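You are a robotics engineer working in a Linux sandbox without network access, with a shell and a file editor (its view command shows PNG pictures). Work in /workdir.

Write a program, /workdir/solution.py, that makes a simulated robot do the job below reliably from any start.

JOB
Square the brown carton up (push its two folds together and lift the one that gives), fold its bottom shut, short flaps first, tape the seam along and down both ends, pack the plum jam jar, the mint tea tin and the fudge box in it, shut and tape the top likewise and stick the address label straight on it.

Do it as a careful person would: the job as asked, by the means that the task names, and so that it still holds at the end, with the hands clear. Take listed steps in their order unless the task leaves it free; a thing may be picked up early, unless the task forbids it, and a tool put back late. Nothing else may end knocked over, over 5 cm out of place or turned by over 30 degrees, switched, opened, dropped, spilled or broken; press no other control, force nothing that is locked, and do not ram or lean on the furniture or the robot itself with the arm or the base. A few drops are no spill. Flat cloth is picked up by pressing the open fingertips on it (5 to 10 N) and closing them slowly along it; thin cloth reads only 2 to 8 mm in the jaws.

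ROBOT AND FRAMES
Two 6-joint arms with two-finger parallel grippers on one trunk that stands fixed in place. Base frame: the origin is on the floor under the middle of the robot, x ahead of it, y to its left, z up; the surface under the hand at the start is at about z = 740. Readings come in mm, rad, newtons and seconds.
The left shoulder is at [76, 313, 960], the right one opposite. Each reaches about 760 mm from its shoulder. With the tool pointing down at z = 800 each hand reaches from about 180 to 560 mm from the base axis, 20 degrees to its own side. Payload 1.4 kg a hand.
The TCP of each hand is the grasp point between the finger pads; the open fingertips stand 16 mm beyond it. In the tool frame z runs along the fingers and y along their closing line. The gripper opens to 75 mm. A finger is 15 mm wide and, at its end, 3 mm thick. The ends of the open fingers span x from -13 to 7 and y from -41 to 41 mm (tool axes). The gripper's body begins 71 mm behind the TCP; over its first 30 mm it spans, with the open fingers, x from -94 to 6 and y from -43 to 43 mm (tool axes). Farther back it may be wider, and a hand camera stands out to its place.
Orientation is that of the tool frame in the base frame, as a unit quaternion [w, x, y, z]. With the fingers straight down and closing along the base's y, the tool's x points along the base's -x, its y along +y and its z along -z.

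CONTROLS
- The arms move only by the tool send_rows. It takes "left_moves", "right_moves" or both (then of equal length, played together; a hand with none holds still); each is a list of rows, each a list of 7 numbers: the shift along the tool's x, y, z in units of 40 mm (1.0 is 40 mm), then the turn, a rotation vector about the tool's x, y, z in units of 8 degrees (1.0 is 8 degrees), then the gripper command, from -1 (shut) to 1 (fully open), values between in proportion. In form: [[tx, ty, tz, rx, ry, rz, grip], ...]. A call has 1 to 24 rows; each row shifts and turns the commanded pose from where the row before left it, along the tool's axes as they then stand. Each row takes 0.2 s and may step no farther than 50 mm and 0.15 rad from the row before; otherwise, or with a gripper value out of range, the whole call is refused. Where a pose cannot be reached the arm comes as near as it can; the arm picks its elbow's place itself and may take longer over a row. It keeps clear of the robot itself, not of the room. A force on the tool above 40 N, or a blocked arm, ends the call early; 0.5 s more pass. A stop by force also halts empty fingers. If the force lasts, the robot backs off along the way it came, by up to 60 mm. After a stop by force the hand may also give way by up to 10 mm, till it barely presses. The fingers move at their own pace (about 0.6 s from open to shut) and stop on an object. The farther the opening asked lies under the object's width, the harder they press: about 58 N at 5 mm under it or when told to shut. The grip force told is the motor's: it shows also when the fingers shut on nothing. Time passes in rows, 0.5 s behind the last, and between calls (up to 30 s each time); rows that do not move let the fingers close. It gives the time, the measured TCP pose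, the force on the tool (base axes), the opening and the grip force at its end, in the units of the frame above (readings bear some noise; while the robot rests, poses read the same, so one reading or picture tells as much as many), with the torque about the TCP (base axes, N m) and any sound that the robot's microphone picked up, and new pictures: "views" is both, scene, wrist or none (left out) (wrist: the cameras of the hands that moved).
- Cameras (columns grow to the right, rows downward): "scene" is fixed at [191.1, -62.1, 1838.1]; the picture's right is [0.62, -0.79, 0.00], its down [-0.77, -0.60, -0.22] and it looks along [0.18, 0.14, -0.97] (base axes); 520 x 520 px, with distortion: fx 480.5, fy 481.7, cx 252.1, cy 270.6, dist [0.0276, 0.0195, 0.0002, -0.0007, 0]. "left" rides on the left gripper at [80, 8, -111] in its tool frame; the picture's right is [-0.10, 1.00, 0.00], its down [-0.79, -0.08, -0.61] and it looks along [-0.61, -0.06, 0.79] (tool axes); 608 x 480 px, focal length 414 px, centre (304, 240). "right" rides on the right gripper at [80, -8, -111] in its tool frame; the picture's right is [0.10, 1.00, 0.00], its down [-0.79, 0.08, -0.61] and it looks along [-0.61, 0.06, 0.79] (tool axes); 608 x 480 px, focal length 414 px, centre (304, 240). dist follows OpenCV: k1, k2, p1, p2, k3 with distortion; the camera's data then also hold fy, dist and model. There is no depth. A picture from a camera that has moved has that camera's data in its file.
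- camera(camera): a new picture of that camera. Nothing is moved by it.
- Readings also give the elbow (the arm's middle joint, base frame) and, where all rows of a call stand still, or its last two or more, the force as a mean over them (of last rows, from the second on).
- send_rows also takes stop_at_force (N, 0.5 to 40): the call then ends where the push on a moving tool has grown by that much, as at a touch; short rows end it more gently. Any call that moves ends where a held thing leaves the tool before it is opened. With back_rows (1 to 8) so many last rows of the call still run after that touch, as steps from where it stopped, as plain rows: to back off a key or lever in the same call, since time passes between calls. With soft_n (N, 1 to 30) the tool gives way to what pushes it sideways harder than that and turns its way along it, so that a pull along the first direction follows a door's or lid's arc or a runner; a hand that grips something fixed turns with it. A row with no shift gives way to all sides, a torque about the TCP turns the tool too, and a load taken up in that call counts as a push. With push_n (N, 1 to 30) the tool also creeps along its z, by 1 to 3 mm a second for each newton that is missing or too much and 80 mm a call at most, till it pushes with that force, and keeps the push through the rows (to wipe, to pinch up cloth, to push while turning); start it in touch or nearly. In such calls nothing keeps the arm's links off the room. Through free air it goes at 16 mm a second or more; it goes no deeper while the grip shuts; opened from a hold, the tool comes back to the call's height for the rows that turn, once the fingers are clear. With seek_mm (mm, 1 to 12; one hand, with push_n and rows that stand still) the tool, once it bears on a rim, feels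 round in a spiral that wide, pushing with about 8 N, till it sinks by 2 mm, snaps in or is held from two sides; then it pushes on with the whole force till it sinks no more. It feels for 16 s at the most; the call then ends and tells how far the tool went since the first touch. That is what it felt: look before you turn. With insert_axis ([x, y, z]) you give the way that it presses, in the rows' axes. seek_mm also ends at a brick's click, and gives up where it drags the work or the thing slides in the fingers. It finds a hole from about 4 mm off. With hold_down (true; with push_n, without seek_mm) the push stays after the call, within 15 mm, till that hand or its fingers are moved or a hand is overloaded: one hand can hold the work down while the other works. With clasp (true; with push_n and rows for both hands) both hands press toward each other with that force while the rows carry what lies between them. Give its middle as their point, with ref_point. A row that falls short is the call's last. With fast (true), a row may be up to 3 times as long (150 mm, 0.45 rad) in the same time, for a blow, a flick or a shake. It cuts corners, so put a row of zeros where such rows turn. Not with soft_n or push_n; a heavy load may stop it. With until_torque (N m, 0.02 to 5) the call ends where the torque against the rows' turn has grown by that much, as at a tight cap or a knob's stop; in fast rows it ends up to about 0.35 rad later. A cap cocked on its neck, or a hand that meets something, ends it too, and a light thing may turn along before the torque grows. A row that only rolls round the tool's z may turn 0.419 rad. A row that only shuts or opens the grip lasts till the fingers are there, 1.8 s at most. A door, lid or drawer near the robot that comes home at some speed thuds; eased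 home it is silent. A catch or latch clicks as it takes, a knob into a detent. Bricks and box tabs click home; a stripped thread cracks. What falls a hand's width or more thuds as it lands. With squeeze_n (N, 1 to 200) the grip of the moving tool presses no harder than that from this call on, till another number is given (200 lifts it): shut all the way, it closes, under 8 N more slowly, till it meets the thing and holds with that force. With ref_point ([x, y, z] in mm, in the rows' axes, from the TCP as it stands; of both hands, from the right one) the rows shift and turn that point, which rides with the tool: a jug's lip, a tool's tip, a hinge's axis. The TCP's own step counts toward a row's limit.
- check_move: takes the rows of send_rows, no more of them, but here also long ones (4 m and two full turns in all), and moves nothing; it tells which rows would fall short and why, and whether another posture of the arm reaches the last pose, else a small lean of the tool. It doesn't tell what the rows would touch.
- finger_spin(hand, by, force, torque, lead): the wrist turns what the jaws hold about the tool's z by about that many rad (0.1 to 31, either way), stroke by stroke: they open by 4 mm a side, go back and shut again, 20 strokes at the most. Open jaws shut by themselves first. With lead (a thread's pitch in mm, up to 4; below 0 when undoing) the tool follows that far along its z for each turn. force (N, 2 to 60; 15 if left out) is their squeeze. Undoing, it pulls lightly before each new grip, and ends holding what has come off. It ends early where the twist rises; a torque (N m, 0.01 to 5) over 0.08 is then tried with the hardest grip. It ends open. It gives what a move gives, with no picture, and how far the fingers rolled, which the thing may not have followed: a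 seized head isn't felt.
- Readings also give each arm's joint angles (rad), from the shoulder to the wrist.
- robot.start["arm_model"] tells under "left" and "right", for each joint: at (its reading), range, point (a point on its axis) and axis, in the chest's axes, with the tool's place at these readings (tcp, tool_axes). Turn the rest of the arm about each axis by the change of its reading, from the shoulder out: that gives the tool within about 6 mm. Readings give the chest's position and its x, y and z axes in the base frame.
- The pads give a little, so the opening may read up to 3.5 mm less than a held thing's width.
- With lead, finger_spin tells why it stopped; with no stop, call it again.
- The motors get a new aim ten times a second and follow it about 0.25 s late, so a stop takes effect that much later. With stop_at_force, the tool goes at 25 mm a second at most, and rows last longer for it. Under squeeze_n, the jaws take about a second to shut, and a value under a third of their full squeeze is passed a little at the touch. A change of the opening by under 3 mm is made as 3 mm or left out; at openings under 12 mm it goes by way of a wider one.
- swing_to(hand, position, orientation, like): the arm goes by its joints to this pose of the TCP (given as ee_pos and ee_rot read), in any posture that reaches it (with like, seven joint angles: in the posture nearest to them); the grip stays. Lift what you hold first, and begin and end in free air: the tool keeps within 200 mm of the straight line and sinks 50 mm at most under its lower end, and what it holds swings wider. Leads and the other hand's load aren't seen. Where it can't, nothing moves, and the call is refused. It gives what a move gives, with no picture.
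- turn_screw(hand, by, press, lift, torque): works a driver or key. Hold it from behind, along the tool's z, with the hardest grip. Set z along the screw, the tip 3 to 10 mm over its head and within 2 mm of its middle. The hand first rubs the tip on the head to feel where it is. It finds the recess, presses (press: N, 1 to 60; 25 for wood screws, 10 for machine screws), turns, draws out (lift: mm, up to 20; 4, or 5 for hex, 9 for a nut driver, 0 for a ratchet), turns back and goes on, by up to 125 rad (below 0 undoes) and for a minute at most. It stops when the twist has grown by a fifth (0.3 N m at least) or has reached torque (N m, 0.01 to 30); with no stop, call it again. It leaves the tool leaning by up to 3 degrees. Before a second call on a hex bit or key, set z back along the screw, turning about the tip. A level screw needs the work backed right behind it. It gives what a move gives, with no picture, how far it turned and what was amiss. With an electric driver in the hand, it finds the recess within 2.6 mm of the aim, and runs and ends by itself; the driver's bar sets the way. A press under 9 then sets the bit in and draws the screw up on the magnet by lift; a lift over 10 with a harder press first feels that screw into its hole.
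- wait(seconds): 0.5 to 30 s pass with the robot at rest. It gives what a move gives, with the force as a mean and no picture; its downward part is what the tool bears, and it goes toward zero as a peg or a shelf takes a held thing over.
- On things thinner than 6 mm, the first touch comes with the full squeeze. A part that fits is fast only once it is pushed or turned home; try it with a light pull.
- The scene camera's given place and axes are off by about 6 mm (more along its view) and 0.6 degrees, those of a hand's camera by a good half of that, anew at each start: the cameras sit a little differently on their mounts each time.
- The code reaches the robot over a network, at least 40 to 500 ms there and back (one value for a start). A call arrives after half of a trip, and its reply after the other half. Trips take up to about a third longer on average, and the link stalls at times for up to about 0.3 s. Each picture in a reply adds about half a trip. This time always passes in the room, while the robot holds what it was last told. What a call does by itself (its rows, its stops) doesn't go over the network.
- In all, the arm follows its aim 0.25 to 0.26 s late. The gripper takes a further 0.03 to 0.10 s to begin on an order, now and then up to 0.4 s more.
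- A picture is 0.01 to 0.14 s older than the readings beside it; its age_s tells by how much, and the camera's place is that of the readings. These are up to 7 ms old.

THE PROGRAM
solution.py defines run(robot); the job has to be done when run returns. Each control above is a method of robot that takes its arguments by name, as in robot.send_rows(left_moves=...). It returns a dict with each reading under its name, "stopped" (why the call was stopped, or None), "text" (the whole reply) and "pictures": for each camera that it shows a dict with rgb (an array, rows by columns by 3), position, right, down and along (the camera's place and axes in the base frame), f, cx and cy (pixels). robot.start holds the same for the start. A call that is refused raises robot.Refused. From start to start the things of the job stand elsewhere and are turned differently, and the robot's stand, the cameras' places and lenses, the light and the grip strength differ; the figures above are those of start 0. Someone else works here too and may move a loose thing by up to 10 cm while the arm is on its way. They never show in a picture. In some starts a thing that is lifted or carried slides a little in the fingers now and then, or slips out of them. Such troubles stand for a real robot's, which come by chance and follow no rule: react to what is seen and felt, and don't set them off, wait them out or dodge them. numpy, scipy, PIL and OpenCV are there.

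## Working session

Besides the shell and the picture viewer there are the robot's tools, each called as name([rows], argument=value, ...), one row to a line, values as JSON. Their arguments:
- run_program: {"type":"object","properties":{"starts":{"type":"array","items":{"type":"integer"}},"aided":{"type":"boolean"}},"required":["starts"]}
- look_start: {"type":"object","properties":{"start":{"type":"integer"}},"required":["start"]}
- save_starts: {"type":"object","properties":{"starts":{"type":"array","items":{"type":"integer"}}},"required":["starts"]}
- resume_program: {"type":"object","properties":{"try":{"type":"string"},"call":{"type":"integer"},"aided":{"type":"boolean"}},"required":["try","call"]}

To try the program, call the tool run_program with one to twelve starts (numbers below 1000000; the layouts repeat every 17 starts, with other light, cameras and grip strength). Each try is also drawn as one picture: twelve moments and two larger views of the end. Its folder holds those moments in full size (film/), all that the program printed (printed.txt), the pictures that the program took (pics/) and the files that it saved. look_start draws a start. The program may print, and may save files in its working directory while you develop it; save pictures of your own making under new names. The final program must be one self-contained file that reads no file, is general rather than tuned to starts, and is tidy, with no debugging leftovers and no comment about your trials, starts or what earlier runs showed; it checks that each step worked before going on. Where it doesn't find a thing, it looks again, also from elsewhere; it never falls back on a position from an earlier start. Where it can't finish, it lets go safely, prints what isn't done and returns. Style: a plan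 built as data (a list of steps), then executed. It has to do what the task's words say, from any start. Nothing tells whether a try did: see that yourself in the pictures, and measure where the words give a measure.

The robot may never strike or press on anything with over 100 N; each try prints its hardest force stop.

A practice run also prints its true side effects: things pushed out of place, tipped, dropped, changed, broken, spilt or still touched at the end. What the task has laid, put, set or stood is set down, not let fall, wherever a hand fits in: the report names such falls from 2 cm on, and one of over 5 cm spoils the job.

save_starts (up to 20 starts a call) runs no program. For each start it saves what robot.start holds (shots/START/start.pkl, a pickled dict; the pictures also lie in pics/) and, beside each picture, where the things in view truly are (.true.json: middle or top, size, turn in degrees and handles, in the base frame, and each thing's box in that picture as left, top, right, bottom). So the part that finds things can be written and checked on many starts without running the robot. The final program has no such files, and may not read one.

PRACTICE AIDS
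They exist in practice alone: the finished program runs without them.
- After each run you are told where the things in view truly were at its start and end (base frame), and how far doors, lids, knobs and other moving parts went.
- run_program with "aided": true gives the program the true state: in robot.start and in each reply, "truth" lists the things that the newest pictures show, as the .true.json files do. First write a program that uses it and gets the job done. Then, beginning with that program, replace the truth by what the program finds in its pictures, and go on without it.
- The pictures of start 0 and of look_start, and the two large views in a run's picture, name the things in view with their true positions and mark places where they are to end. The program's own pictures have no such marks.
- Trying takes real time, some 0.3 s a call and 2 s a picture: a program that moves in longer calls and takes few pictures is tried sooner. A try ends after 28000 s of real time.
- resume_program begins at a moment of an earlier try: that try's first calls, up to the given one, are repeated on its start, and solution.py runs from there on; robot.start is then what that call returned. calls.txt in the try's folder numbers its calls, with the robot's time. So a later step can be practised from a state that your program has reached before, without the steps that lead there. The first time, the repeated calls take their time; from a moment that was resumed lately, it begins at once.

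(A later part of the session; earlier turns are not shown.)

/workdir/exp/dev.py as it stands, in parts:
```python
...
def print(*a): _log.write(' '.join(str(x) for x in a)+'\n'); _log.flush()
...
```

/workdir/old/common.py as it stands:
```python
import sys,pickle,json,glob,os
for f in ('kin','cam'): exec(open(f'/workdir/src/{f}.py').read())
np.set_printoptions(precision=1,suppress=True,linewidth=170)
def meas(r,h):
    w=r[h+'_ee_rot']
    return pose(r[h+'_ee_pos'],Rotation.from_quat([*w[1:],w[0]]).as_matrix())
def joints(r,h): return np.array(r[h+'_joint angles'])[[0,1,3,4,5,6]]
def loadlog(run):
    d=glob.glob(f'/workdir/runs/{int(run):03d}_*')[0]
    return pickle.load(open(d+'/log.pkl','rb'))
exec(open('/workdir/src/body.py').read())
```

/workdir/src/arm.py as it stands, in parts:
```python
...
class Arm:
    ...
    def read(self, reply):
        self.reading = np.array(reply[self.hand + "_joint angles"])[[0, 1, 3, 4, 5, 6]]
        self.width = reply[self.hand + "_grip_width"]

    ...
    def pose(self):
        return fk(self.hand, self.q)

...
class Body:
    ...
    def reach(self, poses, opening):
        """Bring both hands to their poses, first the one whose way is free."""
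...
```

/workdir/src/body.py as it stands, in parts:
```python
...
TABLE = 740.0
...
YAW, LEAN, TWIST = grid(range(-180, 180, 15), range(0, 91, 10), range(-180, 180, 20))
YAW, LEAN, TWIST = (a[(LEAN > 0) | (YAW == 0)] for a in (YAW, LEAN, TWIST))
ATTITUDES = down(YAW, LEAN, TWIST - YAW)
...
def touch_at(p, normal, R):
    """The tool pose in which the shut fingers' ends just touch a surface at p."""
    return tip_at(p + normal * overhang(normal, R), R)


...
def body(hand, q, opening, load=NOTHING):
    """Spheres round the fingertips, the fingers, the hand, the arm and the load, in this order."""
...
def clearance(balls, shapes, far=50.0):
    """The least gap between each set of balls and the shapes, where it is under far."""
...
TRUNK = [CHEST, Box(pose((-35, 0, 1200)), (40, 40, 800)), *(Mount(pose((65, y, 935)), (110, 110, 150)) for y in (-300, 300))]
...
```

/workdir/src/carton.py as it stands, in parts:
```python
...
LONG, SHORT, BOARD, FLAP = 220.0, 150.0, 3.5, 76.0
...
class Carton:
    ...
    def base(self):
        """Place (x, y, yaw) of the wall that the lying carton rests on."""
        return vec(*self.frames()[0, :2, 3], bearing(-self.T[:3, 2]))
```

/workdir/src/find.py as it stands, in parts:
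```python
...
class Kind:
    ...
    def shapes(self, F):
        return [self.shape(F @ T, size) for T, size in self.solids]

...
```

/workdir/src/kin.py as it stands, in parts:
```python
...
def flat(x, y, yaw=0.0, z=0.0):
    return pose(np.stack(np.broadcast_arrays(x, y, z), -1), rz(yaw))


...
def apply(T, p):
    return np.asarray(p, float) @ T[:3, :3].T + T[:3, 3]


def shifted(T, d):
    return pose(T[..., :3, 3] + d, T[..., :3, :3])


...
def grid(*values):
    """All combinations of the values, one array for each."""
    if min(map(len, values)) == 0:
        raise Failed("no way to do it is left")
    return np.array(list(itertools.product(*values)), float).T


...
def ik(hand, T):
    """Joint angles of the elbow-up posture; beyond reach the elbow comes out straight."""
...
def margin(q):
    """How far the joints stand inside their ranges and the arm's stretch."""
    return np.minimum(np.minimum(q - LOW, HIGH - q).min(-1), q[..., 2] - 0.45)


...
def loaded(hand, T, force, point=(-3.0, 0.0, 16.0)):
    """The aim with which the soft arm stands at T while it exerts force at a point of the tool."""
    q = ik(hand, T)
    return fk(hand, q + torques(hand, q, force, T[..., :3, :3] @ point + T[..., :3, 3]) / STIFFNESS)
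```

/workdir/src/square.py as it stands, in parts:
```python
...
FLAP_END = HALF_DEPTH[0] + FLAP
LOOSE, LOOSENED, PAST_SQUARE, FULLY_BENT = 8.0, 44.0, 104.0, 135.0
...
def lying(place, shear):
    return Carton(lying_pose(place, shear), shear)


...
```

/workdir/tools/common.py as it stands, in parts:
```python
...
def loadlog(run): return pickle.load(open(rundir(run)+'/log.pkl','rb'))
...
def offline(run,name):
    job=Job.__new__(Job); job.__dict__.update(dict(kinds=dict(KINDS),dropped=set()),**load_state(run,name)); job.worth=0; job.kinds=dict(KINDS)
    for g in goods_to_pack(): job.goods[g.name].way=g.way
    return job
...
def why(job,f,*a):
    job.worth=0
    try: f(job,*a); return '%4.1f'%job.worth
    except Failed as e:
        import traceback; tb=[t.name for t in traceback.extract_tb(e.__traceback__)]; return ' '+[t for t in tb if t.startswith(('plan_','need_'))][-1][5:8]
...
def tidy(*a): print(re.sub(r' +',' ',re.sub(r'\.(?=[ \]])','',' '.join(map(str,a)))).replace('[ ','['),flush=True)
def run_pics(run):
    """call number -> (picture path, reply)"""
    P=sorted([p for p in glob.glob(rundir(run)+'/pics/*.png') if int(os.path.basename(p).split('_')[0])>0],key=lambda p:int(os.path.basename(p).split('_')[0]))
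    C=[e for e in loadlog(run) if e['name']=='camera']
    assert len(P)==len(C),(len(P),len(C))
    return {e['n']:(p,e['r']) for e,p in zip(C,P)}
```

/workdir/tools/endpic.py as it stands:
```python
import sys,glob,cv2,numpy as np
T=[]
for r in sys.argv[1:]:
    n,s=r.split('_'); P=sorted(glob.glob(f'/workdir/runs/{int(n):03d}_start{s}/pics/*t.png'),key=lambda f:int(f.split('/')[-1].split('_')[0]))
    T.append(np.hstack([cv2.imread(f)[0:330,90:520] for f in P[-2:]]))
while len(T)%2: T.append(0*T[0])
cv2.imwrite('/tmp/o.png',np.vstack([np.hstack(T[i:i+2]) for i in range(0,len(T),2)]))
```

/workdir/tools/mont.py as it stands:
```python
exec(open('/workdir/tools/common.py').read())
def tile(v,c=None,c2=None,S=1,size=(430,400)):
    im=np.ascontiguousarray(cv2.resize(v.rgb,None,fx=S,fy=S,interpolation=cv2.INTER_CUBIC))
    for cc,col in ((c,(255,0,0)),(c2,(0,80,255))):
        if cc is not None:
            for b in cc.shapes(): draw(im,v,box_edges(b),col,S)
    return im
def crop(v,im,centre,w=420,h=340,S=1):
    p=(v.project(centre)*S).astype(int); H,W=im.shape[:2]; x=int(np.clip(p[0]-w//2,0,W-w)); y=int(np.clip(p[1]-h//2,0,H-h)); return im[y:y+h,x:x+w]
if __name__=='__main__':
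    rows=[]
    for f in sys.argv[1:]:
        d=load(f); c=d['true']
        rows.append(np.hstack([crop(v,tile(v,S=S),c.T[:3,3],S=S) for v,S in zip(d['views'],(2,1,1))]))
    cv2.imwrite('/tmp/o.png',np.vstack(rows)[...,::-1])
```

```bash
cd /workdir && cat src/square.py src/gun.py
```

```text
# ---------------------------------------------------------------- squaring the carton

TABLE_FRICTION = 0.55
FLAP_END = HALF_DEPTH[0] + FLAP
LOOSE, LOOSENED, PAST_SQUARE, FULLY_BENT = 8.0, 44.0, 104.0, 135.0
BUT_CARTON = dict(but=("arm", "carton"), touching=("table",))


def lying(place, shear):
    return Carton(lying_pose(place, shear), shear)


def along_short_wall(shear, radius=SHORT, out=BOARD):
    """A point on the short wall that rises, in the frame of the wall that lies on the table."""
    return vec(0, -LONG / 2 - radius * cos(shear) - out * sin(shear), TABLE + BOARD + radius * sin(shear) - out * cos(shear))


def to_far_fold(shear):
    return unit(vec(0, LONG + SHORT * cos(shear), -SHORT * sin(shear)))


def drag(way):
    return 5 * (1.1 * TABLE_FRICTION * unit(way[2] - way[1] + 1e-6) - Z)


def plan_slide(job, carton, goal):
    start, end, paths = flat(*carton.base()), flat(*goal), {}
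    for share in (0.25, 0.5, 0.75):
        job.need_room(lying(carton.base() * (1 - share) + goal * share, 2).shapes(), 0, 0.3)
    job.worth -= norm((goal - carton.base()) / (400, 400, 80))
    top = TABLE + 2 * BOARD + SHORT * sin(carton.shear) * vec(0.2, 1)
    for hand, y, z in zip(HANDS, (80, -150), top):
        spots = np.array([[apply(F, (x, y, z + up)) for F, up in ((start, 50), (start, 0), (end, 0), (end, 50))]
                          for x in (0, 45, 95)])
        options = touch_at(spots[:, None], Z, ATTITUDES[:, None]).reshape(-1, 4, 4, 4)
        other = body("left", ik("left", paths["left"]), 0).reshape(-1, 4) if paths else None
        paths[hand] = job.best(hand, options, 0, np.add.outer((0, 0.2, 0.5), LEAN / 60).ravel(), other=other, push=drag(spots[0]),
                               but=("carton",) if paths else ("arm", "carton"), touching=("table",))
    return paths


def slide(job, goal):
    """Press on the flat carton with both hands and draw it to the goal."""
    paths = plan_slide(job, job.carton, goal)
    job.reach({h: P[0] for h, P in paths.items()}, 0)
    job.move(step=8, hold=1, **{h: [P[1], loaded(h, P[1], -5 * Z), *loaded(h, P[1:3], drag(P[:, :3, 3]))] for h, P in paths.items()})
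    job.move(step=12, **{h: [loaded(h, P[2], -3 * Z), P[2], P[3]] for h, P in paths.items()})
    job.expect(lying(goal, 2))


def plan_loosening(job, carton):
    F = flat(*carton.base())
    slant, lean, side = grid((17, 22, 27, 32), range(0, 61, 10), (1, -1))
    pin = apply(F, (-FLAP_END - 9, -15, TABLE + 3))
    options = shifted(toes(pin, F[:3, 0], slant, lean, side)[:, None], np.outer((0, -12), F[:3, 0]))
    left, _ = job.best("left", options, 0, abs(slant - 27) / 20 + abs(lean - 15) / 100, want=12, push=-11 * Z, **BUT_CARTON)
    along, slant, lean, side = grid((-34, -20), (21, 28, 35, 42), range(0, 61, 10), (1, -1))
    folds = apply(F, vec(0, -LONG / 2 - SHORT - 10, TABLE + 3) + np.outer(along, X))
    right, = job.best("right", toes(folds, F[:3, 1], slant, lean, side)[:, None], 0,
                      abs(slant - 42) / 30 + abs(lean - 10) / 60 + abs(along + 20) / 100, want=12, **BUT_CARTON)
    job.need_table(pin, folds[0])
    return dict(left=left, right=right)


def loosen(job):
    """Dead flat, the folds only lock when pushed: hold the lower flap by its bare rim and raise the free fold."""
    ahead, across = flat(*job.carton.base())[:3, :2].T
    poses = plan_loosening(job, job.carton)
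    job.reach({h: shifted(T, 40 * Z) for h, T in poses.items()}, 0)
    left, right = job.feel_down(**poses).values()
    job.move(step=6, left=[shifted(left, 6 * Z), shifted(left, 6 * Z - 12 * ahead)], right=[shifted(right, 2 * Z)] * 2)
    job.ease(left=shifted(left, 6 * Z + 3 * ahead))
    job.move(step=3, hold=1, left=shifted(left, 6 * Z + 15 * ahead))
    pin = pose(job.arms["left"].pose[:3, 3] - 3 * Z + 3 * ahead, left[:3, :3])
    job.move(step=4, hold=1, left=[pin, loaded("left", pin, ahead - 11 * Z, TOE)])
    pinned = 0.3 < (apply(job.arms["left"].pose, TOE) - apply(left, TOE))[2] < 6.5
    right = shifted(right, 1.5 * Z + 9 * across)
    turn = flat(0, 0, bearing(ahead))[:3, :3]

    def lifted(shear):
        push = min(2 + shear / 6, 6) * turn @ to_far_fold(shear)
        way = turn @ (along_short_wall(shear) - along_short_wall(2))
        return loaded("right", shifted(right, way), push + Z, TOE), loaded("left", pin, ahead - 11 * Z - push * vec(0.5, 0.5, 0), TOE)

    if pinned:
        job.move(step=3, right=right)
        arc = [lifted(s) for s in np.linspace(2, LOOSENED, 8)]
        job.move(step=6, hold=3, right=[a[0] for a in arc], left=[a[1] for a in arc])
        job.move(step=10, right=[a[0] for a in arc[:1:-1]], left=[a[1] for a in arc[:1:-1]])
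    job.move(step=10, left=[pin, shifted(pin, 6 * Z - 15 * ahead), shifted(pin, 50 * Z - 25 * ahead)],
             right=[shifted(right, 20 * Z - 5 * across), shifted(right, 25 * Z - 10 * across), shifted(right, 60 * Z - 10 * across)])
    if not pinned:
        raise Failed("the fingertip missed the lower flap's rim")
    job.expect(lying(job.carton.base(), 14))


def plan_bending(job, carton, shear):
    """The right hand's way with the free fold as the carton is bent to that shear, and the shears on it."""
    F = flat(*carton.base())
    shears = np.linspace(carton.shear, shear, int(shear - carton.shear) // 7 + 2)
    for s in shears[::-5]:
        job.need_room(lying(carton.base(), s).shapes(), -5, 5 / len(shears))
    spots = [along_short_wall(s) + vec(-15, -3, -12) if s < 90 else along_short_wall(s, SHORT - 12, BOARD + 3) - 15 * X
             for s in shears]
    spots = apply(F, [spots[0] - 10 * Y] + spots)
    spots[:, 2] = np.maximum(spots[:, 2], TABLE + 6)
    slant, lean, side = grid((2, 8, 14, 20), range(0, 61, 10), (1, -1))
    options = np.stack([toes(p, F[:3, 1], slant, lean, side) for p in spots], 1)
    return job.best("right", options, 0, abs(slant - 14) / 20 + abs(lean - 10) / 100, want=12, **BUT_CARTON), shears


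def bend(job, left, press, right, shears, seconds):
    """While the left hand holds at the end of its way, the right one pushes the free fold along its arc, and lets it back."""
    turn = rz(job.carton.base()[2])
    job.reach(dict(right=shifted(right[0], 45 * Z)), 0)
    job.ease(right=right[0])
    dips = np.interp(shears, (0, 90, FULLY_BENT), (-4, 27, 65))
    sizes = np.interp(shears, (shears[0], shears[0] + 25, 100, 125, FULLY_BENT), (2, 6.5, 5.5, 6, 10))
    pushes = [size * turn @ vec(0, cos(dip), -sin(dip)) for size, dip in zip(sizes, dips)]
    job.move(step=7, hold=1, right=[loaded("right", shifted(T, 4 * turn @ Y), f, TOE) for T, f in zip(right[1:], pushes)],
             left=[loaded("left", left[-1], -press * Z - f * vec(0.6, 0.6, 0), TOE) for f in pushes])
    job.call("wait", seconds=seconds)
    back = right[1:][shears > shears[-1] - 62][::-1]
    job.move(step=8, right=[*back, shifted(back[-1], 45 * Z - 15 * turn @ Y)])
    job.move(step=10, left=left[::-1])


def plan_pushing(job, carton):
    F = flat(*carton.base())
    stop = apply(F, (-15, LONG / 2 + 8, TABLE + 3))
    job.need_table(stop)
    slant, lean, side = grid((22, 30, 38, 46), range(0, 61, 10), (1, -1))
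    left, = job.best("left", toes(stop, -F[:3, 1], slant, lean, side)[:, None], 0, abs(slant - 42) / 25 + lean / 100,
                     want=12, push=-9 * Z, **BUT_CARTON)
    return left, *plan_bending(job, carton, PAST_SQUARE)


def push_folds(job):
    """One hand stops a fold; the other pushes the opposite fold towards it and lifts it till the carton is square."""
    left, *way = plan_pushing(job, job.carton)
    job.reach(dict(left=shifted(left, 40 * Z)), 0)
    left = job.feel_down(left=left)["left"]
    job.move(step=8, left=loaded("left", left, -9 * Z, TOE))
    bend(job, [left @ pose(-70 * Z), shifted(left @ pose(-15 * Z), 5 * Z), left], 9, *way, 3)
    job.expect(lying(job.carton.base(), 52))


def plan_setting(job, carton):
    place = carton.base()
    depth, across, k = grid((14, 26, 40), (-15, 15, 42), np.flatnonzero(LEAN >= 20))
    R = ATTITUDES[k.astype(int)]
    spots = apply(flat(*place), np.c_[depth - FLAP_END, across, 0 * k + TABLE + BOARD])
    touch = touch_at(spots, Z, R)
    options = shifted(touch[:, None] @ pose(np.outer((44, 22, 0, 0), -Z)), np.outer((12, 12, 12, 0), Z))
    now, square, bent = (lying(place, s).shapes(but=(0, 4)) for s in (carton.shear, 92, FULLY_BENT))
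    cost = (40 - depth) / 40 + abs(across - 10) / 100 + LEAN[k.astype(int)] / 80
    left = job.best("left", options, 0, cost, want=18, avoid=[now + square] * 3 + [now + bent], push=-14 * Z, **BUT_CARTON)
    return left, *plan_bending(job, carton, FULLY_BENT)


def set_square(job):
    """The creases spring back, so hold the carton down from inside and bend it well past square."""
    left, *way = plan_setting(job, job.carton)
    job.reach(dict(left=left[0]), 0)
    job.ease(left=left[1])
    job.move(step=8, left=[*left[2:], loaded("left", left[-1], -13 * Z)])
    bend(job, left, 13, *way, 15)
    job.expect(lying(job.carton.base(), 90))

# ---------------------------------------------------------------- the tape gun

# The gun's frame: origin in the handle's middle, x towards the roll, y to its upper side, z up as it lies.
ROLL, ROLLER = vec(130, 25, 0), vec(235, -34, 0)
GUN_LEVEL = TABLE + 29
GUN_WEIGHT, GUN_MIDDLE = 4.0, vec(110, 0, -5)
GUN_BALLS = np.array([(x, 0, 0, 14) for x in range(-48, 60, 20)]
                     + [(*(ROLL + p), 15) for z in (-14, 14) for p in circle(40, z, 10)]
                     + [(*(ROLLER + (x, y, z)), 12) for x, y in ((0, 0), (-10, 14), (-37, 8), (-65, 10)) for z in (-17, 17)])
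TAPING_GRASP = pose((38, 0, -6), down(0, 10, 180))
GUN_AS_TAKEN = inv(TAPING_GRASP) @ pose((5, 0, 4.5))  # the pads draw the handle in a little


def lying_gun(place):
    return flat(*place, GUN_LEVEL)


def pick_and_place(starts, ends, lift):
    """Hand poses for moving a thing: before the grasp, at it, lifted, over the goal, at it, and withdrawn."""
    return np.stack([starts @ pose(-60 * Z), starts, shifted(starts, lift * Z), shifted(ends, lift * Z), ends,
                     ends @ pose(-60 * Z)], -3)


def plan_gun_shift(job, start, goal):
    A, B = lying_gun(start), lying_gun(goal)
    way = np.vstack([placed(blend(A, B, s), GUN_BALLS) for s in np.linspace(0.25, 1, 4)])
    if clearance(way, job.shapes(("gun", "table"))) < 12:
        raise Failed("no room for the tape gun")
    job.need_table(*apply(B, [ROLL + 30 * X, ROLL - 50 * Y, ROLL - 50 * X, ROLLER]))
    lean, tilt = grid(range(-20, 51, 10), (0, 3, 6))
    spots = np.outer(np.minimum(1.2 * lean - 2, 22), X) - 4 * Z  # upright fingers have to keep farther from the roll
    grasps = pose(spots, rx(tilt) @ down(0, lean))
    return job.best("right", pick_and_place(A @ grasps, B @ grasps, 14), 55, np.maximum(20 - lean, 0) / 40 + tilt / 6,
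                    but=("gun", "arm"), touching=("table",))


def plan_gun_grasp(job, place):
    T = lying_gun(place) @ TAPING_GRASP
    return job.best("right", np.array([[T @ pose(-60 * Z), T, shifted(T, 110 * Z)]]), 55, but=("gun", "arm"), touching=("table",))


def gun_spot(job, home):
    """A place near the gun's own where it can be taken the other way round, as taping needs."""
    dx, dy, yaw = grid(range(-60, 141, 20), range(-120, 61, 20), range(20, 91, 10))
    spots = home + np.c_[dx, dy, yaw]
    grasps = lying_gun(spots.T) @ TAPING_GRASP
    cost = norm((spots - home) * (1, 1, 2)) / 400 - np.minimum(margin(ik("right", grasps)), 0.3) / 0.15
    return job.best_place(spots[np.argsort(cost)][:300], lambda spot: (plan_gun_grasp(job, spot), plan_gun_shift(job, home, spot)), 6)


def take_handle(job, above, T):
    if job.gun_home is None:
        job.gun_home = job.places["gun"]
    job.ease(right=T)
    job.grasp("right", 15, 27, "gun", above)
    job.arms["right"].weight = GUN_WEIGHT, apply(inv(T) @ lying_gun(job.places["gun"]), GUN_MIDDLE)


def leave_handle(job, T, place):
    job.move(step=8, hold=1, right=T)
    job.release("right", 55, T @ pose(-60 * Z))
    job.put("gun", place)


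def shift_gun(job, goal):
    path = approach(job, "right", "gun", 55, lambda: plan_gun_shift(job, job.places["gun"], goal))
    take_handle(job, *path[:2])
    job.move(step=12, turn=5, right=path[2:4])
    leave_handle(job, path[4], goal)


def put_gun_back(job):
    places = nearest(job.gun_home + grid((0, 12, 22), (0, -12, -22), (0,)).T, job.gun_home)
    find(job, "gun")
    if not gun_is_home(job):
        shift_gun(job, job.best_place(places, lambda place: plan_gun_shift(job, job.places["gun"], place), 3))


def gun_is_home(job):
    off = inv(lying_gun(job.gun_home)) @ lying_gun(job.places["gun"])
    return abs(bearing(off[:, 0])) < 15 and max(norm(apply(off, p) - p) for p in (0 * X, GUN_MIDDLE)) < 38


def take_gun(job):
    find(job, "gun")
    if not can(plan_gun_grasp, job, job.places["gun"]):
        shift_gun(job, gun_spot(job, job.places["gun"]))
    path = approach(job, "right", "gun", 55, lambda: plan_gun_grasp(job, job.places["gun"]))
    take_handle(job, *path[:2])
    job.gun_in_hand = GUN_AS_TAKEN
    job.arms["right"].load = placed(job.gun_in_hand, GUN_BALLS)
    job.move(step=15, hold=1, right=path[2])
    job.arms["right"].weigh()


def put_gun_down(job):
    T = lying_gun(job.places["gun"]) @ pose(4.5 * Z) @ inv(job.gun_in_hand)
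    job.travel("right", shifted(T, 70 * Z))
    job.ease(right=shifted(T, 12 * Z))
    leave_handle(job, T, job.places["gun"])


def gun_at(seam, x, z, steep):
    """The gun with its roller at x along the seam and z over it, and its handle raised by steep."""
    R = ry(-np.asarray(steep, float)) @ np.column_stack([-X, Z, Y])
    return seam @ pose(np.stack(np.broadcast_arrays(x, 0, z), -1) - R @ ROLLER, R)
```

```bash
cd /workdir && grep -v 'NOTE' runs/098_start167/out.txt | head -30 | cut -c1-160; cat > /tmp/l.py <<'E'
exec(open('/workdir/tools/mont.py').read().split("if __name__")[0])
job=offline('98_167','5'); c=job.carton; print(c.base(),c.shear,job.places)
for dy in (20,10,0,-10,-20,-40,-60):
    tidy(dy,[why(job,plan_setting,lying(c.base()+(dx,dy,dyaw),47)) for dyaw in (0,-6) for dx in (-10,0,10,20,40)])
E
python3 /tmp/l.py; sed -n 1,203p src/body.py | grep -n -A12 'ATTITUDES\|def touch_at\|def toes' | head -70
```

```text
-- 0 look round
== mark 1 call 47 t 68.7 real 129
-- 1 find the things
     47 locate tray True [479.7 421.4 -93.1] err [-6.3  3.4 -0.1]
     56 [305 91 746] y-90 sh2 [0 0 0 0]
== mark 2 call 56 t 105.8 real 253
-- 2 draw the flat carton within reach
     70 [426 45 746] y-90 sh2 [0 0 0 0]
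== mark 3 call 70 t 167.5 real 419
-- 3 lift the fold that gives
     96 [431 52 763] y-90 sh15 [0 0 0 0]
== mark 4 call 96 t 219.8 real 496
-- 4 push the folds together
     121 [433 77 799] y-90 sh47 [0 0 0 0]
== mark 5 call 121 t 279.4 real 579
-- 5 set the carton square
trouble as I set the carton square: no room or reach for the left hand
-- 5 set the carton square
trouble as I set the carton square: no room or reach for the left hand
-- 5 set the carton square
trouble as I set the carton square: no room or reach for the left hand
-- 5 set the carton square
trouble as I set the carton square: no room or reach for the left hand
-- 5 set the carton square
trouble as I set the carton square: no room or reach for the left hand
GAVE UP no room or reach for the left hand
LEFT OFF set the carton square no room or reach for the left hand
[438.  127.7  -5.8] 47.34732411600488 {'table': array([566.7, -33.3,   0. ]), 'leaflet': array([683.5,  -9. ,   6.4]), 'tray': array([479.7, 421.4, -93.1]), 'feeder': array([ 406.8, -276.8,   14.4]), 'gun': array([ 267.4, -460.1,   -8.3]), 'carton': array([316.9, 160.1,  -8.7]), 'fudge box': array([528.4, 417.8,  88.7]), 'plum jam jar': array([439.6, 367.1,   0. ]), 'mint tea tin': array([446.3, 473.1,  -0. ])}
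20 [' set', ' set', '-3.8', '-3.8', ' roo', ' set', ' set', '-4.5', '-4.2', ' roo']
10 [' set', ' set', '-3.8', '-3.8', ' roo', ' set', ' set', '-4.4', '-4.0', ' roo']
0 [' set', ' set', '-3.8', '-3.8', ' roo', ' set', ' set', '-4.3', '-3.9', ' roo']
-10 [' set', ' set', '-3.7', '-3.8', ' roo', ' set', ' set', '-4.3', '-3.9', ' roo']
-20 [' set', ' set', '-3.8', '-3.7', ' roo', ' set', ' set', '-4.2', ' roo', ' roo']
-40 [' set', ' set', '-3.7', '-3.8', ' roo', ' set', ' set', '-4.1', '-3.9', ' roo']
-60 [' set', ' set', '-3.7', '-3.7', ' roo', ' set', ' set', '-3.7', '-3.9', ' roo']
24:ATTITUDES = down(YAW, LEAN, TWIST - YAW)
25-
26-
27-def tip_at(p, R):
28-    """The tool pose that puts the middle of the fingers' ends at p."""
29-    return pose(np.asarray(p, float) - R @ TIP, R)
30-
31-
32-def overhang(normal, R):
33-    """How far the corners of the shut fingers' ends stand out against a surface's normal."""
34-    return np.sum(np.abs(np.sum(R * normal[..., None], -2)) * vec(9, 3, 0), -1, keepdims=True)
35-
36-
37:def touch_at(p, normal, R):
38-    """The tool pose in which the shut fingers' ends just touch a surface at p."""
39-    return tip_at(p + normal * overhang(normal, R), R)
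40-
41-
42:def toes(p, towards, slant, lean, side):
43-    """Poses with the toe at p, the fingers' flat slanting towards a direction, and the fingers leaning across it."""
44-    R = axes_zx(towards * sin(slant)[:, None] - Z * cos(slant)[:, None], side[:, None] * np.cross(Z, towards)) @ ry(-lean)
45-    return pose(p - R @ TOE, R)
46-
47-
48-def hand_balls(opening):
49-    jaws = [(part + vec(0, opening / 2, 0, 0)) * vec(1, s, 1, 1) for part in (FINGERTIP, FINGER) for s in (1, -1)]
50-    return np.vstack(jaws + [PALM])
51-
52-
53-def placed(T, balls):
54-    p = balls[:, :3] @ np.swapaxes(T[..., :3, :3], -1, -2) + T[..., None, :3, 3]
```

```bash
cd /workdir && sed -n 1,24p src/body.py; sed -n 55,140p src/body.py; cat > /tmp/l.py <<'E'
exec(open('/workdir/tools/mont.py').read().split("if __name__")[0])
job=offline('98_167','5'); c=job.carton
for dx in (0,-20,-40):
  carton=lying(c.base()+(dx,0,0),47); place=carton.base()
  depth, across, k = grid((8,14, 26, 40), (-15, 15, 42), np.flatnonzero(LEAN >= 10)); R = ATTITUDES[k.astype(int)]
  spots = apply(flat(*place), np.c_[depth - FLAP_END, across, 0 * k + TABLE + BOARD]); touch = touch_at(spots, Z, R)
  options = shifted(touch[:, None] @ pose(np.outer((44, 22, 0, 0), -Z)), np.outer((12, 12, 12, 0), Z))
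  now, square, bent = (lying(place, s).shapes(but=(0, 4)) for s in (carton.shear, 92, FULLY_BENT))
  q=ik('left',options); reach=margin(q-job.arms['left'].offset); B=body('left',q,0)
  tr=clearance(B,TRUNK); ca=np.c_[clearance(B[:,:3],now+square),clearance(B[:,3],now+bent)]; aims=ik('left',loaded('left',options,-14*Z)); ld=clearance(body('left',aims,0),TRUNK)
  for i in np.argsort(-np.minimum(np.minimum(tr[:,2:].min(1),ca[:,2:].min(1)),reach[:,2:].min(1)*100))[:4]:
    kk=int(k[i]); tidy(dx,depth[i],across[i],YAW[kk],LEAN[kk],TWIST[kk],'reach',(100*reach[i]).round(),'trunk',tr[i].round(),'carton',ca[i].round(),'loaded',ld[i].round(),(100*margin(aims[i])).round())
E
python3 /tmp/l.py
```

```text
# ---------------------------------------------------------------- shapes and clearance

TABLE = 740.0
OPEN = 75.0
TIP = vec(-3.0, 0.0, 16.0)
TOE = vec(5.0, 0.0, 15.0)  # the corner of the fingers' ends on the camera's side
FINGERTIP = np.array([  # x, y beyond the pad, z, radius
    [-10, 1.5, 13, 3], [4, 1.5, 13, 3], [-15, 3, 4, 4], [-6, 3, 4, 4], [3, 3, 4, 4]], float)
FINGER = np.array([
    [-22, 5, -7, 6], [-11, 5, -7, 6], [1, 5, -7, 6], [-33, 8, -21, 8], [-17, 8, -21, 8], [-1, 8, -21, 8],
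    [-50, 10, -37, 10], [-27, 10, -37, 10], [-3, 10, -37, 10], [-86, 12, -54, 13], [-60, 12, -54, 13],
    [-33, 12, -54, 13], [-6, 12, -54, 13], [3, 20, -54, 5], [3, 15, -38, 4]], float)
PALM = np.array([[x, y, -72, 15] for x in (-83, -46, -9) for y in (-31, 0, 31)]
                + [[x, y, -62, 6] for x in (-90, 2) for y in (-39, 39)] + [[-84, 0, -94, 16], [-44, 0, -105, 31], [-44, 0, -135, 31], [-44, 0, -168, 31]]
                + [[x, 0, -118, 7] for x in (0, 20, 40, 60)] + [[85, 0, -116, 18]], float)
N_TIP, N_FINGER = 2 * len(FINGERTIP), 2 * (len(FINGERTIP) + len(FINGER))
LINK_RADII = vec(38, 36, 30, 36, 36, 32, 32, 34, 38, 42, 48, 40, 40, 50, 50)
NOTHING = np.zeros((0, 4))


YAW, LEAN, TWIST = grid(range(-180, 180, 15), range(0, 91, 10), range(-180, 180, 20))
YAW, LEAN, TWIST = (a[(LEAN > 0) | (YAW == 0)] for a in (YAW, LEAN, TWIST))
ATTITUDES = down(YAW, LEAN, TWIST - YAW)
    return np.concatenate([p, np.broadcast_to(balls[:, 3:], p.shape[:-1] + (1,))], -1)


def body(hand, q, opening, load=NOTHING):
    """Spheres round the fingertips, the fingers, the hand, the arm and the load, in this order."""
    T, p, a = chain(hand, q)
    p, a = np.moveaxis(p, -2, 0), np.moveaxis(a, -2, 0)
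    ahead = -SIDE[hand] * a[4]
    pts = [p[4] + ahead * 50, p[4] + ahead * 72, (p[3] + p[4]) / 2, p[3] + a[3] * 15, p[3] - a[3] * 15]
    pts += [p[3] + (p[2] - p[3]) * s for s in (0.15, 0.32, 0.5, 0.7, 0.85, 1.0)]
    pts += [p[2] + (p[1] - p[2]) * s for s in (0.3, 0.6, 1.0)] + [p[0] - 40 * Z]
    pts = np.stack(pts, -2)
    links = np.concatenate([pts, np.broadcast_to(LINK_RADII[:, None], pts.shape[:-1] + (1,))], -1)
    return np.concatenate([placed(T, hand_balls(opening)), links, placed(T, load)], -2)


def bulky(balls):
    """The robot keeps its arms' links farther from each other than they need to be."""
    return balls + np.interp(balls[..., 3:], (20, 30, 38, 42), (4, 10, 12, 28)) * vec(0, 0, 0, 1)


class Box:
    def __init__(self, T, size):
        self.T, self.half = T, np.asarray(size, float) / 2

    def bounds(self):
        return self.T[:3, 3] + np.outer((-1, 1), np.abs(self.T[:3, :3]) @ self.half)

    def beyond(self, points):
        return np.abs(self.T[:3, :3].T @ (points - self.T[:3, 3:])) - self.half[:, None]

    def distances(self, balls):
        """The gap to each ball; here the balls stand in columns."""
        d = self.beyond(balls[:3])
        return np.sqrt(np.sum(np.maximum(d, 0) ** 2, 0)) + np.minimum(d.max(0), 0) - balls[3]

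    def crossings(self, start, d):
        return np.sort([(-self.half - start) / d, (self.half - start) / d], 0)

    def hides(self, points, eye):
        d = (eye - points) @ self.T[:3, :3] + 1e-9
        near, far = self.crossings(apply(inv(self.T), points), d)
        return np.maximum(near.max(-1), 3 / norm(d)) < np.minimum(far.min(-1), 1)


class Cylinder(Box):
    def beyond(self, points):
        x, y, z = self.T[:3, :3].T @ (points - self.T[:3, 3:])
        return np.array([np.hypot(x, y), np.abs(z)]) - self.half[1:, None]

    def crossings(self, start, d):
        p, v = start[:, :2], d[:, :2]
        middle = -np.sum(p * v, 1) / np.sum(v * v, 1)
        width = np.sqrt(np.maximum((self.half[0] - 1) ** 2 - norm(p + middle[:, None] * v) ** 2, 0)) / norm(v)
        return np.stack([(middle - width, middle + width), super().crossings(start, d)[..., 2]], -1)


class Balls:
    def __init__(self, balls):
        self.balls = balls

    def bounds(self):
        return np.min(self.balls[:, :3] - self.balls[:, 3:], 0), np.max(self.balls[:, :3] + self.balls[:, 3:], 0)

    def distances(self, balls):
        gaps = cdist(self.balls[:, :3], balls[:3].T)
        gaps -= self.balls[:, 3:]
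        return gaps.min(0) - balls[3]

    def hides(self, points, eye):
        d, centres = unit(points - eye), self.balls[:, :3] - eye
        depth = np.clip(d @ centres.T, 0, norm(points - eye)[:, None] - 3)
        return (norm(centres - depth[..., None] * d[:, None]) < self.balls[:, 3]).any(-1)


class Mount(Box):
    """A part that carries the arms; their thick roots do not count against it."""

    def distances(self, balls):
        return super().distances(balls) + 500 * (balls[3] >= 40)


def standing(T, size, foot=TABLE):
    """A box that stands where T does."""
    return Box(pose((T[0, 3], T[1, 3], foot + size[2] / 2), T[:3, :3]), size)

0 8.0 42.0 45.0 80.0 -120.0 reach [24 34 35 35] trunk [-18 -0 18 21] carton [38 37 22 22] loaded [-13 3 19 22] [42 49 45 45]
0 14.0 42.0 45.0 80.0 -120.0 reach [25 34 34 34] trunk [-12 6 25 27] carton [33 32 15 15] loaded [-8 8 25 27] [42 48 44 44]
0 26.0 42.0 45.0 80.0 -140.0 reach [29 38 32 32] trunk [-9 9 27 29] carton [32 30 16 14] loaded [-5 11 27 30] [44 47 43 43]
0 14.0 42.0 45.0 80.0 -140.0 reach [28 38 35 35] trunk [-21 -4 14 18] carton [42 38 27 26] loaded [-16 -0 15 20] [44 49 45 45]
-20 14.0 42.0 45.0 80.0 -100.0 reach [19 28 38 38] trunk [-25 -6 12 12] carton [5 6 6 6] loaded [-30 -16 -1 -1] [39 47 46 46]
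-20 8.0 42.0 45.0 80.0 -100.0 reach [19 28 38 39] trunk [-31 -13 6 6] carton [10 9 12 13] loaded [-29 -22 -7 -7] [40 47 47 47]
-20 26.0 42.0 45.0 80.0 -140.0 reach [27 36 38 38] trunk [-25 -12 6 10] carton [32 32 16 15] loaded [-25 -7 8 12] [44 51 47 47]
-20 8.0 15.0 0.0 40.0 80.0 reach [-5 2 5 6] trunk [-4 -3 10 6] carton [29 18 10 7] loaded [-40 -31 -17 -16] [-3 -1 2 3]
-40 8.0 42.0 -75.0 90.0 -180.0 reach [34 20 4 4] trunk [17 18 20 31] carton [4 3 3 1] loaded [43 38 32 44] [37 22 7 7]
-40 8.0 42.0 -75.0 90.0 -160.0 reach [34 20 4 4] trunk [-1 5 10 15] carton [4 2 2 1] loaded [20 16 15 23] [34 23 7 7]
-40 8.0 42.0 60.0 80.0 -120.0 reach [0 8 15 16] trunk [-15 -1 13 8] carton [12 19 1 7] loaded [-15 -5 8 5] [23 30 36 37]
-40 40.0 42.0 45.0 90.0 -140.0 reach [-7 -3 0 0] trunk [-33 -13 7 1] carton [23 33 16 22] loaded [-33 -15 2 -3] [10 13 15 15]
```

```bash
cd /workdir && tail -22 runs/098_start159/out.txt | cut -c1-170; cat > /tmp/l.py <<'E'
exec(open('/workdir/tools/mont.py').read().split("if __name__")[0])
job=offline('98_159','29'); print(job.gun_home,job.places)
E
python3 /tmp/l.py; python3 tools/endpic.py 98_159
```

```text
-- 27 tape the top
     gun [0. 0. 0.] err [0.3 0.4 0.5]
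  NOTE 656 heard: snap
     664 [453 -3 795] y-10 sh90 [90 87 89 94]
== mark 28 call 664 t 1442.9 real 2367
-- 28 lay the tape gun down
  STOP 666 stopped in row 5 (right hand): the held thing left the tool; the commanded pose is now the measured one
trouble as I lay the tape gun down: the gun slipped out of the fingers
== mark 29 call 666 t 1453.5 real 2384
-- 29 put the tape gun back
trouble as I put the tape gun back: no room or reach for the hands
-- 29 put the tape gun back
trouble as I put the tape gun back: no room or reach for the hands
-- 29 put the tape gun back
trouble as I put the tape gun back: no room or reach for the hands
-- 29 put the tape gun back
trouble as I put the tape gun back: no room or reach for the hands
-- 29 put the tape gun back
trouble as I put the tape gun back: no room or reach for the hands
GAVE UP no room or reach for the hands
trouble as I put the tape gun back: no room or reach for the hands
LEFT OFF put the tape gun back no room or reach for the hands
[ 356.7 -381.7  -10.1] {'table': array([617.5,   4. ,  -0.1]), 'leaflet': array([755.3,  -4.1,  -9.4]), 'tray': array([543.2, 465.2, -79.2]), 'feeder': array([ 476.8, -191.3,   -6.4]), 'gun': array([ 386.3, -392.1,   47.8]), 'carton': array([432.6, 172.6,  -4.9]), 'fudge box': array([506.8, 226.3,   0.9]), 'plum jam jar': array([513.8, 403.2,   0. ]), 'mint tea tin': array([494.2, 507.1,  -0. ])}
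```

View /tmp/o.png

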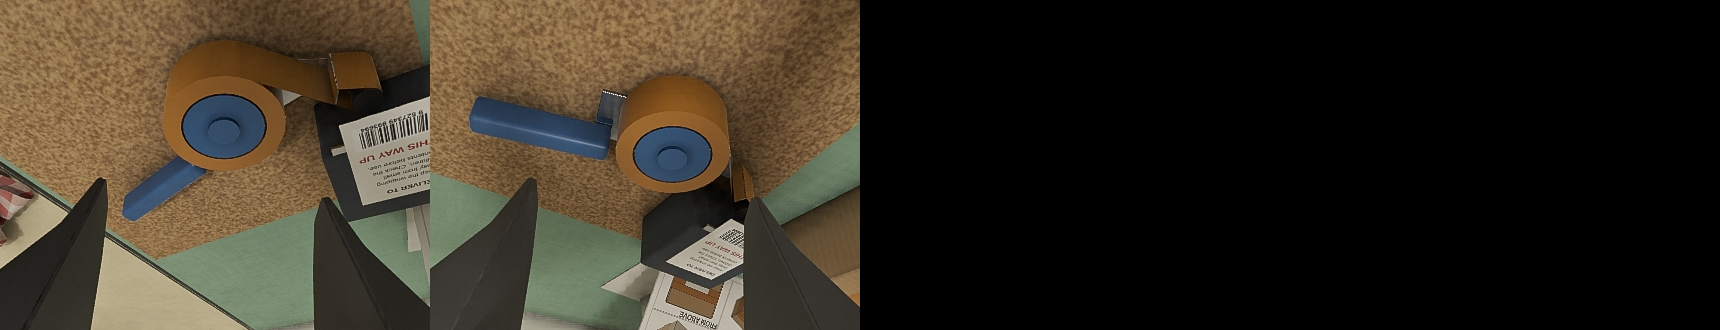

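```bash
cd /workdir && cat > /tmp/l.py <<'E'
exec(open('/workdir/tools/mont.py').read().split("if __name__")[0])
L=loadlog('98_159')
for e in L[660:672]:
    r=e['r']; t={x['name']:x for x in r.get('truth',[])}.get('blue tape gun'); tidy(e['n'],e['name'],r.get('right_ee_pos'),r.get('right_grip_width'),r.get('heard'),t and (t['centre'],t['yaw'],t.get('tilt'),t['handles'][0][:3]))
E
python3 /tmp/l.py; ls runs/098_start159/; grep -i -A6 'side effect' runs/098_start159/*.txt | head -20 | cut -c1-300
```

```text
661 camera None None None ([298.0, -406.0, 1057.0], -89.0, 60, [285.0, -329.0, 1112.0])
662 camera None None None ([298.0, -406.0, 1057.0], -89.0, 60, [285.0, -329.0, 1112.0])
663 send_rows [294.8, -348.6, 1081.1] 21.8 None ([298.0, -406.0, 1057.0], -89.0, 60, [285.0, -329.0, 1112.0])
664 camera None None None ([298.0, -406.0, 1057.0], -89.0, 60, [285.0, -329.0, 1112.0])
665 send_rows [368.5, -376.8, 967.5] 21.8 None ([334.0, -323.0, 957.0], 101.0, 30, [366.0, -409.0, 982.0])
666 send_rows [382.8, -393.3, 924.5] 0.0 None ([461.0, -354.0, 769.0], 103.0, 0, [499.0, -441.0, 769.0])
667 send_rows [382.8, -393.2, 924.5] 0.0 None ([461.0, -354.0, 769.0], 103.0, 0, [499.0, -441.0, 769.0])
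668 send_rows [285.7, -222.4, 994.0] 75.1 None ([461.0, -354.0, 769.0], 103.0, 0, [499.0, -441.0, 769.0])
669 swing_to [286.6, -220.7, 994.8] 75.1 None ([461.0, -354.0, 769.0], 103.0, 0, [499.0, -441.0, 769.0])
670 camera None None None ([461.0, -354.0, 769.0], 103.0, 0, [499.0, -441.0, 769.0])
671 send_rows [277.3, -390.9, 997.4] 75.1 None ([461.0, -354.0, 769.0], 103.0, 0, [499.0, -441.0, 769.0])
672 camera None None None ([461.0, -354.0, 769.0], 103.0, 0, [499.0, -441.0, 769.0])
calls.txt
data
film
film.png
log.pkl
out.txt
pics
printed.txt
solution.py
state_1.pkl
state_10.pkl
state_11.pkl
state_12.pkl
state_14.pkl
state_15.pkl
state_16.pkl
state_17.pkl
state_19.pkl
state_2.pkl
state_20.pkl
state_21.pkl
state_22.pkl
state_23.pkl
state_24.pkl
state_25.pkl
state_26.pkl
state_28.pkl
state_29.pkl
state_3.pkl
state_4.pkl
state_5.pkl
state_6.pkl
state_7.pkl
state_8.pkl
state_9.pkl
trace.txt
```

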